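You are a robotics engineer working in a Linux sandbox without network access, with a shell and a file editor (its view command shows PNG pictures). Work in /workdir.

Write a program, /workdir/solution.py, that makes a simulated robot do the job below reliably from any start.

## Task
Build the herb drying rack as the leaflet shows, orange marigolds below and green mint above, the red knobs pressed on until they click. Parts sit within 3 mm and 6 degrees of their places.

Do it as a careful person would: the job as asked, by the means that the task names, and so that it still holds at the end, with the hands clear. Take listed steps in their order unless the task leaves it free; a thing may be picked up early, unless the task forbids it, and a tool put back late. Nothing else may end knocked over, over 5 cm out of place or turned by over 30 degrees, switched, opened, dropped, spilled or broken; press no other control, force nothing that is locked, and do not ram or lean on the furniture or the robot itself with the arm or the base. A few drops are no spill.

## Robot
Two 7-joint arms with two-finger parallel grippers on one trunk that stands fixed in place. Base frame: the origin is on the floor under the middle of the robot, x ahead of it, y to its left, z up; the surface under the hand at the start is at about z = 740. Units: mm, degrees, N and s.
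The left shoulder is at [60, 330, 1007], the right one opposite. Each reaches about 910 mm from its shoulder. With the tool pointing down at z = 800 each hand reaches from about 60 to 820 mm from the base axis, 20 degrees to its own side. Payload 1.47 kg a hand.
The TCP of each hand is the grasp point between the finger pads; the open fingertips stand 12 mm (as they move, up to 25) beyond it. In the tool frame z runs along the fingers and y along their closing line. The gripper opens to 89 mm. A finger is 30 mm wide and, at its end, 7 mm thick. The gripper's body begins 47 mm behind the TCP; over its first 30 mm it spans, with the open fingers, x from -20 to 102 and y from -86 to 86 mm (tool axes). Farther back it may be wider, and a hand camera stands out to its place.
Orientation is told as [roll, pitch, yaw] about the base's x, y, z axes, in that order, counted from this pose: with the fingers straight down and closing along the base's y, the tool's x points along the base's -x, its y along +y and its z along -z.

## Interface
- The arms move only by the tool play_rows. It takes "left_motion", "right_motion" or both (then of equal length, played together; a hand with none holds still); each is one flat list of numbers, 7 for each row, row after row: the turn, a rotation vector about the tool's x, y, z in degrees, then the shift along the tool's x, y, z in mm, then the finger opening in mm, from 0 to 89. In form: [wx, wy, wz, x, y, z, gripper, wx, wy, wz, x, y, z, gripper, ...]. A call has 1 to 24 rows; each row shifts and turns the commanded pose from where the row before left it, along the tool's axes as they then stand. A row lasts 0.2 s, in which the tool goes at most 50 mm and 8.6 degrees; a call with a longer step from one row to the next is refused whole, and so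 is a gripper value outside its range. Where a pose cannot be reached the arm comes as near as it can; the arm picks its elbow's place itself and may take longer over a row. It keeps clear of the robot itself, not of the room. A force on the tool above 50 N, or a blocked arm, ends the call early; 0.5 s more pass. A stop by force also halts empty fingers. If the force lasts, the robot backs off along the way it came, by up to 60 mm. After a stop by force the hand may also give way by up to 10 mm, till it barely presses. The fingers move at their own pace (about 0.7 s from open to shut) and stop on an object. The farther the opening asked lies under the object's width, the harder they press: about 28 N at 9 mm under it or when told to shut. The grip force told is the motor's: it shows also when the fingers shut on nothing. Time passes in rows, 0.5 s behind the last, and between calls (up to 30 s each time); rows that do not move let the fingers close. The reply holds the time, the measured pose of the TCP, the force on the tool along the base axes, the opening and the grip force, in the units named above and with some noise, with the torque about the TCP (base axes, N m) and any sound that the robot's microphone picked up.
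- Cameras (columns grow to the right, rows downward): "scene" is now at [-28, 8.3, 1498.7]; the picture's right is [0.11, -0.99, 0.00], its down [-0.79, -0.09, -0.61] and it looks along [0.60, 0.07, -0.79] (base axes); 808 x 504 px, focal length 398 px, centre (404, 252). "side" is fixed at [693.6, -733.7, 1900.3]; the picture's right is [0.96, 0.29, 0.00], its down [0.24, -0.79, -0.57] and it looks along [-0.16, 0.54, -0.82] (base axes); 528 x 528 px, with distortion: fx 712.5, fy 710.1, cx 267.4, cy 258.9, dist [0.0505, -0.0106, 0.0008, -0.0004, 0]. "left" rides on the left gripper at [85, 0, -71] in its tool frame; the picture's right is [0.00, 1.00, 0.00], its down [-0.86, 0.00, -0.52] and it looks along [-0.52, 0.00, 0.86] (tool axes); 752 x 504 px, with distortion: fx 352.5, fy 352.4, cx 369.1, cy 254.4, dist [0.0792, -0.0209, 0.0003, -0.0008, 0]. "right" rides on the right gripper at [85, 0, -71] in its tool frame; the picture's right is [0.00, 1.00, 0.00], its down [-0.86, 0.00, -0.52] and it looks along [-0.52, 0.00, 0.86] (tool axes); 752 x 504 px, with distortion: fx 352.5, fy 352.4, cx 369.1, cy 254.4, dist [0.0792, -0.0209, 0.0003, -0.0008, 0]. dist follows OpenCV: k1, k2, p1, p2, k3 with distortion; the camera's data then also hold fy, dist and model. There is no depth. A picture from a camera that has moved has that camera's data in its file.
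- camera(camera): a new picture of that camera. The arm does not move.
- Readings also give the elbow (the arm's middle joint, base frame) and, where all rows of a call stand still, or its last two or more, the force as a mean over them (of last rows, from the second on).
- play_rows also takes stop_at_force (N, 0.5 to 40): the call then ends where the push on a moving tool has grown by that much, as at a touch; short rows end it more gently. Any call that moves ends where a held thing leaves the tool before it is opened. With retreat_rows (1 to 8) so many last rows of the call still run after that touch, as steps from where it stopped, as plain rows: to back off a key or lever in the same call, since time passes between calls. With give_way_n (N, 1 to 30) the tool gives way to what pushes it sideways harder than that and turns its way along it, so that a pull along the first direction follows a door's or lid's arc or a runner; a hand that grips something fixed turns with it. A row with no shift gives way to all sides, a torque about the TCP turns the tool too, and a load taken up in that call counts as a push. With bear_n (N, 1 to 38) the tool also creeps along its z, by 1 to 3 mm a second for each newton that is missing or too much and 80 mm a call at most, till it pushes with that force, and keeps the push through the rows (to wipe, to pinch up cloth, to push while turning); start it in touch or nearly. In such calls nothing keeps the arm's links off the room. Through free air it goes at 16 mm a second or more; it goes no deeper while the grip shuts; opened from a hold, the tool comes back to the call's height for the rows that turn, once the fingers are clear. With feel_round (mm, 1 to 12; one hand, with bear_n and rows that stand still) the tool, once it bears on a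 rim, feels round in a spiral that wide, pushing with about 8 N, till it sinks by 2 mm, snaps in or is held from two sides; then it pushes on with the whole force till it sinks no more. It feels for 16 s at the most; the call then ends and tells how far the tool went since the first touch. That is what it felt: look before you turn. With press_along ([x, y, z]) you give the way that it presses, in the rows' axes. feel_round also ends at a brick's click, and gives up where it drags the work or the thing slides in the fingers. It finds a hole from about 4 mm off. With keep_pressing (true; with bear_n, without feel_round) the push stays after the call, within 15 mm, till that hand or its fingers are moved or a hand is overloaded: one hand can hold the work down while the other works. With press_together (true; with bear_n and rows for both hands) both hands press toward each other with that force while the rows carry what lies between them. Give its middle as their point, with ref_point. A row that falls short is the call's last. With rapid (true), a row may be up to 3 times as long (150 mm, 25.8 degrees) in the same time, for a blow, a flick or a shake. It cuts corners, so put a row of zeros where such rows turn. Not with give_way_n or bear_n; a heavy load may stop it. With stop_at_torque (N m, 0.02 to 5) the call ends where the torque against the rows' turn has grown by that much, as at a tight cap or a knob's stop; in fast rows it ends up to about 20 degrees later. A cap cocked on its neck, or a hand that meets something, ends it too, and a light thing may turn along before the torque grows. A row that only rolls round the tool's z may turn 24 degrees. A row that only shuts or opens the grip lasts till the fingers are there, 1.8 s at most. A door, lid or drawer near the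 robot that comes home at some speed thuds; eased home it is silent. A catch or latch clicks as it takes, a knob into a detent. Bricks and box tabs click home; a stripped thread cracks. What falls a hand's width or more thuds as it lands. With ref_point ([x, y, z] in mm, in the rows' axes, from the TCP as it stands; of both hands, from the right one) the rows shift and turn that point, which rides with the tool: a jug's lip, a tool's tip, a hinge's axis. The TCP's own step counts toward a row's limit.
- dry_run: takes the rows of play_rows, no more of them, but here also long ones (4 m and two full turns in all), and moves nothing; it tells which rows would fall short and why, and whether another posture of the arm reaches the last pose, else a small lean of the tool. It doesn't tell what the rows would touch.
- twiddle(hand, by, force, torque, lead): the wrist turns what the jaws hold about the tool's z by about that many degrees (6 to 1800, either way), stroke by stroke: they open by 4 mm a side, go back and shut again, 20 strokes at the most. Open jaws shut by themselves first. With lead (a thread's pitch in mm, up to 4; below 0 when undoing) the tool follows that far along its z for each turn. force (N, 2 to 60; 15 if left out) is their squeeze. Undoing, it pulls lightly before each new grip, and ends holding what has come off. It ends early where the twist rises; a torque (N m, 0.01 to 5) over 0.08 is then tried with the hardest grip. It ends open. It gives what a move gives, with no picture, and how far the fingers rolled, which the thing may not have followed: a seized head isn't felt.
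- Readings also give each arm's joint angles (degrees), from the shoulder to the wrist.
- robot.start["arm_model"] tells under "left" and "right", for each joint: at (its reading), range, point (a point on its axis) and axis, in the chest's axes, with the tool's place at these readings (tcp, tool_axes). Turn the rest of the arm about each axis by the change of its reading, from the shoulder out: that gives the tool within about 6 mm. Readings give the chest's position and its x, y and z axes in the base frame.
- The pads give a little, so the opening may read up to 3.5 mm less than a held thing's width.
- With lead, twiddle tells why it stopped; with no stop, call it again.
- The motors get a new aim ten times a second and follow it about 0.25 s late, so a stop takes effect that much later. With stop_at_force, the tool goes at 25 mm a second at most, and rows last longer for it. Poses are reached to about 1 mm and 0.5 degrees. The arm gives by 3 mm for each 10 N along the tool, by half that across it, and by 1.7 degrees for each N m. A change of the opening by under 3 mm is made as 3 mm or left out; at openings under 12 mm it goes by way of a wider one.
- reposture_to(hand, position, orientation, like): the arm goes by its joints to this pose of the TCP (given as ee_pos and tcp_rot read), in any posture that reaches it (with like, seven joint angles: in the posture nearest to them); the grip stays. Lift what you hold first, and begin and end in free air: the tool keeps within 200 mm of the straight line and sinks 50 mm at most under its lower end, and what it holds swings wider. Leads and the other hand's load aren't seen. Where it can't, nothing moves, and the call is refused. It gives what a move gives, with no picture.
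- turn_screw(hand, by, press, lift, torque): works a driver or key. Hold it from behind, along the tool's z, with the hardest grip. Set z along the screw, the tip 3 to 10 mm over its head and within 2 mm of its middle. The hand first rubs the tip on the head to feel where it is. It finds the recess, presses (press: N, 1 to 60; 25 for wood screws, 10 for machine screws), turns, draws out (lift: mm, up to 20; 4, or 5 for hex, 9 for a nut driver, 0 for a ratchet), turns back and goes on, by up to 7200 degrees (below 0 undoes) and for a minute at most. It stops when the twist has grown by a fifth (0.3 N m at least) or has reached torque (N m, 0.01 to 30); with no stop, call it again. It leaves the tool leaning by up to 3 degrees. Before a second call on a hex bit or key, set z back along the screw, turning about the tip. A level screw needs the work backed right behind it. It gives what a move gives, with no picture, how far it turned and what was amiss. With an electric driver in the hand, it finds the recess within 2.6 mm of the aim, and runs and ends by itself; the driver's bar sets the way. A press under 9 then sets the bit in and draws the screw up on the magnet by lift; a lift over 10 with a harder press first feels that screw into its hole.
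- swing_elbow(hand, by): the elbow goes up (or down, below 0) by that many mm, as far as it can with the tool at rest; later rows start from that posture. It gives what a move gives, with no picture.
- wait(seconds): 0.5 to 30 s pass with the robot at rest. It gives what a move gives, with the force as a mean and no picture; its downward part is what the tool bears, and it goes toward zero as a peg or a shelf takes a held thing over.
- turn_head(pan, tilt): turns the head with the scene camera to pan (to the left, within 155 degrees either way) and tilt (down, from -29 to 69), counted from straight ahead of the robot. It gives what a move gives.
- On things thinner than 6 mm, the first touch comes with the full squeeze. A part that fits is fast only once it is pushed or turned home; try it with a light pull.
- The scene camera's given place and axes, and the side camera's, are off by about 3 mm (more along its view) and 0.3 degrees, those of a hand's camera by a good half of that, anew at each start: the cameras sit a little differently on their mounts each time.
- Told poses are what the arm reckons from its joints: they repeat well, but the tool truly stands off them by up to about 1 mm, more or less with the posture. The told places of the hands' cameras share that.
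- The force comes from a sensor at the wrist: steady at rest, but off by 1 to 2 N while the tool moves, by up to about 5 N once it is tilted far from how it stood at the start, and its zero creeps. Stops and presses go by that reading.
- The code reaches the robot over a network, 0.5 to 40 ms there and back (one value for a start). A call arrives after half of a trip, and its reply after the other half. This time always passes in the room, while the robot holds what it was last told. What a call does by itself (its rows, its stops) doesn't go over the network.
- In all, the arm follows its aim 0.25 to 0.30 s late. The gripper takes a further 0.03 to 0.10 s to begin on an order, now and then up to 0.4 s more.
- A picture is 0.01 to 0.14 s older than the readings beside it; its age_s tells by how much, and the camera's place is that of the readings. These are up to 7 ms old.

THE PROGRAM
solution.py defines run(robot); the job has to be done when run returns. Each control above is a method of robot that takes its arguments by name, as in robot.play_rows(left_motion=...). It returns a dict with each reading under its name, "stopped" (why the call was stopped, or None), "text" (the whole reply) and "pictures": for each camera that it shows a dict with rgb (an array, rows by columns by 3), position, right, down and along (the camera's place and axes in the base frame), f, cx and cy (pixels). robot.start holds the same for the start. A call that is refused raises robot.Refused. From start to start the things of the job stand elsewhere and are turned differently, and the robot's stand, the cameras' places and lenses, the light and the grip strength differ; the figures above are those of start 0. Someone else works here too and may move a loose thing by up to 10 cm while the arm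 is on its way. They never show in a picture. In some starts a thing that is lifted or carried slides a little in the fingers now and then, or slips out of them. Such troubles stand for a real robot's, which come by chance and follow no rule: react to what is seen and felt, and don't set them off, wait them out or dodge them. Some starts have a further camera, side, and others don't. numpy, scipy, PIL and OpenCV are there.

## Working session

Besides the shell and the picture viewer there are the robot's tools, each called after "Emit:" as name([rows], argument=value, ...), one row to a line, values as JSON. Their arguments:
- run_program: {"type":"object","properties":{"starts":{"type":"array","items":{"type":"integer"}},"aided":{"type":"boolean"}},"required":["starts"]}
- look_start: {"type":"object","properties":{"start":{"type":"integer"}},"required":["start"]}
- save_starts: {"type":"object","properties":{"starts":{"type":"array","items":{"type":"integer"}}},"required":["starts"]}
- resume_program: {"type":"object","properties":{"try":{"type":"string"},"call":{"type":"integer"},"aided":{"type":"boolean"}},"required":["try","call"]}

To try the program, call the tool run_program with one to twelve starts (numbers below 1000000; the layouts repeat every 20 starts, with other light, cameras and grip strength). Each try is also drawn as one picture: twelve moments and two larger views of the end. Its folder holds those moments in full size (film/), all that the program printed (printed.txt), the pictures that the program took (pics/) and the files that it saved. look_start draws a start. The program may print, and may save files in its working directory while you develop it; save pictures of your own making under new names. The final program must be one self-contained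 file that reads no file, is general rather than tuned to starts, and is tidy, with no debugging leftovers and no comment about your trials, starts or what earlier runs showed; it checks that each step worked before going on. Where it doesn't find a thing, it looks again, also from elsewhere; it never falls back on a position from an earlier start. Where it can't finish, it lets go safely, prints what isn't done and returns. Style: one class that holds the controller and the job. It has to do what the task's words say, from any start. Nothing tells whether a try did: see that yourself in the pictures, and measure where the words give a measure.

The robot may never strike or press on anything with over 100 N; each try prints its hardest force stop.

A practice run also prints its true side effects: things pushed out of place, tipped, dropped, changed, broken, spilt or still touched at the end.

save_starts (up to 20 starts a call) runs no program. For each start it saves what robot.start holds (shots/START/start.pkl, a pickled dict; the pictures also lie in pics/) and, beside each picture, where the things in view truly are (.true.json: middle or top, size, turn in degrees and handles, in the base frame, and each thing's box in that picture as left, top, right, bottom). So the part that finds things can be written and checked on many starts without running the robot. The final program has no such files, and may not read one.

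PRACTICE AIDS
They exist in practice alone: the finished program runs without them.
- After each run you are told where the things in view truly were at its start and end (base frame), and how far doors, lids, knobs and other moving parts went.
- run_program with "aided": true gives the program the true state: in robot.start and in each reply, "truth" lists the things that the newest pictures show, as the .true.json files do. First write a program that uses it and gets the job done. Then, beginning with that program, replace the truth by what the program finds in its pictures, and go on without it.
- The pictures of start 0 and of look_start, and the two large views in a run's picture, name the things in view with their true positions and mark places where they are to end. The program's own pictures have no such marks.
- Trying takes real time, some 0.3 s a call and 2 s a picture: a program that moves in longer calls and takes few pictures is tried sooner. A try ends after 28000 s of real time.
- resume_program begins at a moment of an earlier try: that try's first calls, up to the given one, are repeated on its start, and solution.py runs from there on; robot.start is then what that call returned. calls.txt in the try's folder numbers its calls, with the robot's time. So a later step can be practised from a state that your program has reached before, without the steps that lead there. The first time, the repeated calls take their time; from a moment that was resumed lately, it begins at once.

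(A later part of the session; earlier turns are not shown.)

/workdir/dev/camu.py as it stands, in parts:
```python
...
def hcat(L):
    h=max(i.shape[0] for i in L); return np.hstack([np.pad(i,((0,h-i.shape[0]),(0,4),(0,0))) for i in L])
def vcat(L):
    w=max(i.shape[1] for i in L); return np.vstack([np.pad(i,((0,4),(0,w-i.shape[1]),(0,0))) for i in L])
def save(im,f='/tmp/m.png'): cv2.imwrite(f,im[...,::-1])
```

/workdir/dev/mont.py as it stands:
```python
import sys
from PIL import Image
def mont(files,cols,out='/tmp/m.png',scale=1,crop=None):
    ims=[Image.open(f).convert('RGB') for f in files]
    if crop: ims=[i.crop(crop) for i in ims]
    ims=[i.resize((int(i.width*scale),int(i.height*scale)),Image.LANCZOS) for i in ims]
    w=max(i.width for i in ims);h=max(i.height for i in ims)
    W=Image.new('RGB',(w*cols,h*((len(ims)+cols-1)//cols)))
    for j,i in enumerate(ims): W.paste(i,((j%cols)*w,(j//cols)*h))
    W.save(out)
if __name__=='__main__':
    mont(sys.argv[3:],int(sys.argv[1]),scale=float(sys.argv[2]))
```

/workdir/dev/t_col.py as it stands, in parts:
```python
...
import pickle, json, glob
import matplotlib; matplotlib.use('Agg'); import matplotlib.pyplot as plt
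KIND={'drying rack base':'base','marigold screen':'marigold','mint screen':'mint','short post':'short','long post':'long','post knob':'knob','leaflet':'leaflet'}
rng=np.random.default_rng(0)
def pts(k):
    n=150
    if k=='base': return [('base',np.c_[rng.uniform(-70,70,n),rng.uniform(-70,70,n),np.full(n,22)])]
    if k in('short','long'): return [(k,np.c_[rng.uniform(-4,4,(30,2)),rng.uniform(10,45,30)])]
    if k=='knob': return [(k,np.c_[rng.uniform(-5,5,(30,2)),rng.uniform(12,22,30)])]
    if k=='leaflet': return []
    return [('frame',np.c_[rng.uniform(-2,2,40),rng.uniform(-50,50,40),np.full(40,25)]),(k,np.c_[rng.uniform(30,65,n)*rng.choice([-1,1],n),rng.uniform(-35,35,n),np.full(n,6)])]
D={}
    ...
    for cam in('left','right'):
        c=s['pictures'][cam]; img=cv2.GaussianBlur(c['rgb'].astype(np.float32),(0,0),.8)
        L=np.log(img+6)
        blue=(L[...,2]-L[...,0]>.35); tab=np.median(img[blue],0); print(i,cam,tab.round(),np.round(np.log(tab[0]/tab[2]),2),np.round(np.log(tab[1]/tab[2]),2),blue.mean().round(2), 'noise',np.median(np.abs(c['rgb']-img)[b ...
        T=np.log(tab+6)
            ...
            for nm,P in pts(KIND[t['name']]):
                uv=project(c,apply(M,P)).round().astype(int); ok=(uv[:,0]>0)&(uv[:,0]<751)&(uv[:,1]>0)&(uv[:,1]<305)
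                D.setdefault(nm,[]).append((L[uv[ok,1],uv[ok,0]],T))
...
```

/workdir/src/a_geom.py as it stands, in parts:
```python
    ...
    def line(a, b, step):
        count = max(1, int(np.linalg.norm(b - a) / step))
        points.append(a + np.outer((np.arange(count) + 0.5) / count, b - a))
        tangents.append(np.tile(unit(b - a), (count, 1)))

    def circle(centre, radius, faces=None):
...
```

```bash
cd /workdir && cat >> dev/camu.py <<'E'
def scatter(series,xr,yr,size=(760,620),step=.25):
    im=np.full((size[1],size[0],3),255,np.uint8)
    f=lambda x,y:(((x-xr[0])/(xr[1]-xr[0])*size[0]),((yr[1]-y)/(yr[1]-yr[0])*size[1]))
    for g in np.arange(np.ceil(xr[0]/step)*step,xr[1],step):
        u=int(f(g,0)[0]); cv2.line(im,(u,0),(u,size[1]),(220,220,220)); cv2.putText(im,'%.2f'%g,(u+1,size[1]-4),0,.35,(0,0,0))
    for g in np.arange(np.ceil(yr[0]/step)*step,yr[1],step):
        u=int(f(0,g)[1]); cv2.line(im,(0,u),(size[0],u),(220,220,220)); cv2.putText(im,'%.2f'%g,(1,u-2),0,.35,(0,0,0))
    for j,(nm,col,x,y) in enumerate(series):
        for u,v in zip(*f(x,y)): cv2.circle(im,(int(u),int(v)),1,col,-1)
        cv2.putText(im,nm,(size[0]-80,14+14*j),0,.45,col)
    return im
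E
python3 - <<'E'
s=open('/workdir/dev/t_col.py').read()
s=s.replace("import matplotlib; matplotlib.use('Agg'); import matplotlib.pyplot as plt\n","")
s=s[:s.index('fig,ax')]+'''
col=dict(table=(0,0,255),finger=(0,0,0),base=(140,70,20),short=(150,0,200),long=(200,200,0),knob=(255,0,0),frame=(0,200,200),marigold=(255,150,0),mint=(0,160,0))
rows=[]
for norm in (0,1):
    S={nm:np.vstack([a-t*norm for a,t in v]) for nm,v in D.items()}; S={n:A[rng.permutation(len(A))[:1200]] for n,A in S.items()}
    rows.append(hcat([scatter([(n,col[n],A[:,0]-A[:,2],A[:,0]-A[:,1]) for n,A in S.items()],(-1,3),(-1,2.2)),scatter([(n,col[n],A[:,0]-A[:,2],A[:,1]) for n,A in S.items()],(-1,3),(-2.5,1.2) if norm else (2,5.7))]))
save(vcat(rows))
'''
open('/workdir/dev/t_col.py','w').write(s)
E
python3 dev/t_col.py
```

```text
0 left [ 83. 113. 141.] -0.53 -0.22 0.63 noise 0.5
0 right [ 68.  97. 123.] -0.59 -0.24 0.57 noise 0.7
1 left [ 82. 107. 119.] -0.37 -0.1 0.0 noise 0.6
1 right [ 84. 111. 122.] -0.37 -0.09 0.0 noise 0.7
2 left [ 91. 115. 134.] -0.39 -0.15 0.33 noise 0.6
2 right [ 99. 129. 149.] -0.41 -0.15 0.46 noise 0.8
3 left [ 70.  95. 108.] -0.42 -0.13 0.52 noise 1.0
3 right [ 74. 103. 120.] -0.48 -0.15 0.55 noise 0.5
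4 left [ 79. 105. 125.] -0.46 -0.17 0.62 noise 0.5
4 right [ 81. 107. 126.] -0.44 -0.16 0.6 noise 0.6
5 left [ 69.  94. 102.] -0.38 -0.08 0.01 noise 0.8
5 right [ 73.  97. 110.] -0.41 -0.13 0.49 noise 0.5
6 left [106. 138. 156.] -0.39 -0.12 0.3 noise 0.6
6 right [107. 142. 160.] -0.4 -0.12 0.4 noise 0.4
7 left [ 86. 108. 126.] -0.39 -0.16 0.43 noise 0.6
7 right [ 90. 115. 133.] -0.39 -0.14 0.5 noise 0.5
8 left [ 93. 123. 140.] -0.41 -0.13 0.36 noise 0.5
8 right [101. 132. 150.] -0.4 -0.13 0.34 noise 0.7
9 left [ 98. 130. 148.] -0.42 -0.13 0.45 noise 0.6
9 right [108. 142. 159.] -0.38 -0.11 0.13 noise 1.0
10 left [ 87. 123. 136.] -0.44 -0.1 0.56 noise 0.3
10 right [120. 160. 175.] -0.37 -0.09 0.04 noise 0.9
11 left [ 64.  91. 113.] -0.57 -0.21 0.46 noise 0.8
11 right [ 68.  93. 114.] -0.52 -0.2 0.49 noise 0.5
12 left [ 72.  98. 117.] -0.49 -0.17 0.55 noise 0.9
12 right [ 78. 108. 132.] -0.52 -0.2 0.48 noise 0.4
13 left [ 85. 115. 133.] -0.44 -0.14 0.56 noise 0.5
13 right [ 69.  89. 102.] -0.39 -0.13 0.25 noise 0.9
14 left [ 71.  98. 115.] -0.48 -0.16 0.52 noise 0.8
14 right [ 77. 101. 116.] -0.41 -0.14 0.42 noise 0.4
15 left [ 66.  89. 103.] -0.45 -0.14 0.54 noise 0.4
15 right [59. 82. 97.] -0.5 -0.18 0.56 noise 0.5
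16 left [ 95. 126. 139.] -0.37 -0.09 0.01 noise 0.4
16 right [13. 23. 23.] -0.55 -0.0 0.0 noise 7.9
17 left [ 88. 115. 131.] -0.4 -0.13 0.25 noise 0.6
17 right [ 99. 130. 150.] -0.42 -0.15 0.52 noise 1.0
18 left [ 94. 126. 141.] -0.4 -0.11 0.54 noise 0.9
18 right [ 90. 121. 131.] -0.37 -0.07 0.02 noise 0.4
19 left [ 82. 107. 120.] -0.38 -0.11 0.11 noise 0.8
19 right [ 77. 102. 113.] -0.38 -0.1 0.05 noise 0.4
```

View /tmp/m.png

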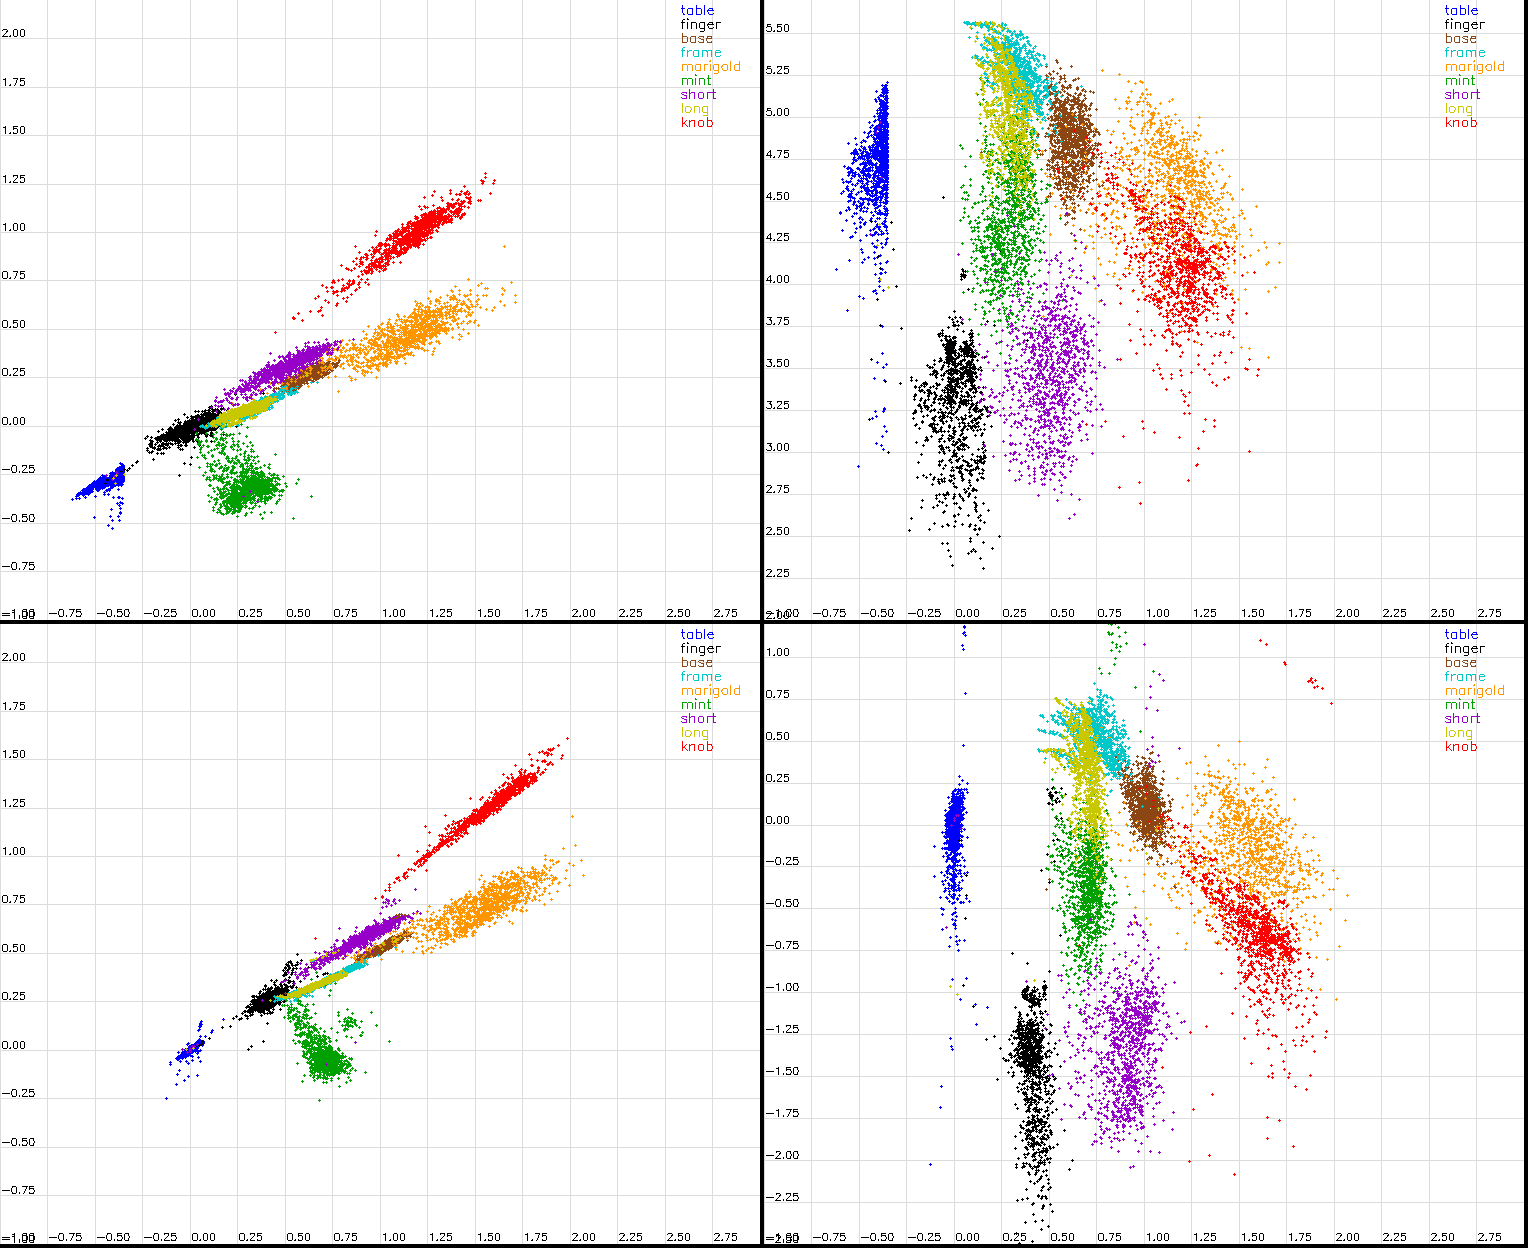

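```bash
cd /workdir && python3 - <<'E'
import sys; sys.path[:0]=['dev','src']
import pickle, numpy as np, cv2
L=pickle.load(open('runs/005_start12/log.pkl','rb'))
for tag,cam,r,rd in L[::2]:
    c=r['pictures'][cam]; img=cv2.GaussianBlur(c['rgb'].astype(np.float32),(0,0),.8); Lg=np.log(img+6)
    blue=(Lg[...,2]-Lg[...,0]>.14)&(Lg[...,2]-Lg[...,1]>-.06)&(img[...,1]>45); tab=np.median(img[blue],0)
    print(tag,cam,tab.round(),np.log((tab+6)/(tab[2]+6)).round(2),blue.mean().round(2),np.median(img[480:500,20:60].reshape(-1,3),0).round())
s=open('/workdir/dev/t_col.py').read()
s=s.replace("blue=(L[...,2]-L[...,0]>.35)","blue=(L[...,2]-L[...,0]>.14)&(L[...,2]-L[...,1]>-.06)&(img[...,1]>45)")
s=s.replace("if k=='leaflet': return []","if k=='leaflet': return [('paper',np.c_[rng.uniform(-200,200,60),np.full(60,-95.5),np.full(60,3)])]").replace("mint=(0,160,0))","mint=(0,160,0),paper=(255,0,255))").replace("uv[:,1]<305","uv[:,1]<(305 if nm!='paper' else 500)")
open('/workdir/dev/t_col.py','w').write(s)
E
python3 dev/t_col.py | cut -c1-60 | paste - -; python3 dev/mont.py 2 1 shots/16/pics/000_left.png shots/16/pics/000_right.png shots/1/pics/000_left.png shots/10/pics/000_right.png; cp /tmp/m.png /tmp/m2.png; python3 dev/t_col.py >/dev/null
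```

```text
short pick left [ 77. 105. 125.] [-0.46 -0.17  0.  ] 0.44 [ 78. 103. 118.]
short done left [ 70.  95. 113.] [-0.45 -0.16  0.  ] 0.5 [189. 194. 188.]
short hover left [ 78. 105. 123.] [-0.44 -0.16  0.  ] 0.61 [202. 207. 202.]
short pick left [ 84. 114. 135.] [-0.45 -0.16  0.  ] 0.47 [213. 219. 214.]
short done left [ 74. 101. 119.] [-0.44 -0.16  0.  ] 0.44 [191. 198. 192.]
short hover right [ 82. 111. 136.] [-0.48 -0.19  0.  ] 0.35 [107. 139. 166.]
screen pick left [ 71.  97. 115.] [-0.45 -0.16  0.  ] 0.58 [72. 73. 65.]
screen done left [ 65.  90. 107.] [-0.46 -0.16  0.  ] 0.41 [214. 218. 211.]
long hover left [ 80. 107. 126.] [-0.43 -0.16  0.  ] 0.46 [203. 209. 204.]
long pick left [ 81. 111. 133.] [-0.47 -0.17  0.  ] 0.81 [ 77. 102. 119.]
long done left [ 71.  96. 114.] [-0.43 -0.15  0.  ] 0.43 [205. 210. 205.]
long hover right [ 85. 117. 145.] [-0.5 -0.2  0. ] 0.41 [ 95. 128. 115.]
long pick right [ 91. 125. 153.] [-0.49 -0.19  0.  ] 0.66 [ 99. 133. 120.]
long done right [ 82. 112. 138.] [-0.49 -0.2   0.  ] 0.35 [71. 99. 88.]
screen hover right [ 82. 112. 136.] [-0.48 -0.18  0.  ] 0.46 [178. 187. 195.]
knob pick left [ 83. 113. 134.] [-0.45 -0.16  0.  ] 0.44 [ 86.  98. 108.]
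knob done left [ 77. 103. 122.] [-0.44 -0.16  0.  ] 0.44 [197. 200. 195.]
knob hover left [ 81. 109. 129.] [-0.44 -0.16  0.  ] 0.42 [216. 221. 215.]
knob pick right [ 79. 109. 135.] [-0.51 -0.2   0.  ] 0.49 [115. 113. 109.]
knob done right [ 82. 114. 141.] [-0.51 -0.2   0.  ] 0.39 [ 87. 119. 105.]
0 left [ 83. 113. 141.] -0.53 -0.22 0.64 noise 0.5	0 right [ 68.  97. 123.] -0.59 -0.24 0.57 noise 0.7
1 left [ 88. 112. 122.] -0.32 -0.08 0.57 noise 0.5	1 right [ 96. 123. 133.] -0.33 -0.08 0.57 noise 0.6
2 left [ 89. 112. 131.] -0.38 -0.15 0.51 noise 0.6	2 right [100. 129. 149.] -0.4 -0.15 0.52 noise 0.8
3 left [ 70.  95. 108.] -0.42 -0.13 0.53 noise 1.0	3 right [ 74. 103. 120.] -0.48 -0.15 0.55 noise 0.5
4 left [ 79. 105. 125.] -0.46 -0.17 0.62 noise 0.5	4 right [ 81. 107. 126.] -0.44 -0.16 0.61 noise 0.7
5 left [ 80. 104. 111.] -0.33 -0.07 0.46 noise 0.7	5 right [ 73.  96. 109.] -0.4 -0.12 0.57 noise 0.5
6 left [107. 138. 155.] -0.37 -0.12 0.53 noise 0.6	6 right [106. 140. 158.] -0.4 -0.12 0.45 noise 0.4
7 left [ 86. 108. 126.] -0.38 -0.16 0.58 noise 0.6	7 right [ 91. 116. 134.] -0.39 -0.14 0.62 noise 0.5
8 left [ 95. 124. 142.] -0.4 -0.13 0.48 noise 0.5	8 right [113. 145. 166.] -0.39 -0.13 0.53 noise 0.8
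9 left [ 98. 130. 149.] -0.42 -0.13 0.5 noise 0.6	9 right [125. 160. 178.] -0.35 -0.11 0.5 noise 1.0
10 left [ 87. 123. 136.] -0.44 -0.1 0.58 noise 0.3	10 right [133. 172. 186.] -0.34 -0.07 0.5 noise 0.8
11 left [ 65.  91. 113.] -0.56 -0.21 0.46 noise 0.8	11 right [ 68.  93. 114.] -0.51 -0.2 0.49 noise 0.5
12 left [ 72.  98. 117.] -0.49 -0.17 0.55 noise 0.9	12 right [ 78. 108. 131.] -0.52 -0.2 0.48 noise 0.4
13 left [ 85. 115. 133.] -0.44 -0.14 0.57 noise 0.5	13 right [ 72.  92. 104.] -0.37 -0.12 0.57 noise 0.9
14 left [ 71.  98. 115.] -0.48 -0.16 0.53 noise 0.8	14 right [ 77. 101. 116.] -0.4 -0.14 0.49 noise 0.4
15 left [ 66.  89. 103.] -0.45 -0.14 0.53 noise 0.4	15 right [59. 82. 98.] -0.5 -0.18 0.55 noise 0.5
16 left [104. 134. 145.] -0.33 -0.08 0.55 noise 0.4	16 right [115. 144. 152.] -0.28 -0.06 0.5 noise 0.9
17 left [ 90. 117. 133.] -0.38 -0.13 0.46 noise 0.6	17 right [101. 132. 153.] -0.42 -0.15 0.59 noise 1.0
18 left [ 94. 125. 140.] -0.4 -0.11 0.59 noise 0.9	18 right [104. 137. 144.] -0.33 -0.05 0.65 noise 0.4
19 left [ 85. 109. 122.] -0.36 -0.11 0.61 noise 0.8	19 right [ 92. 119. 130.] -0.34 -0.08 0.58 noise 0.4
```

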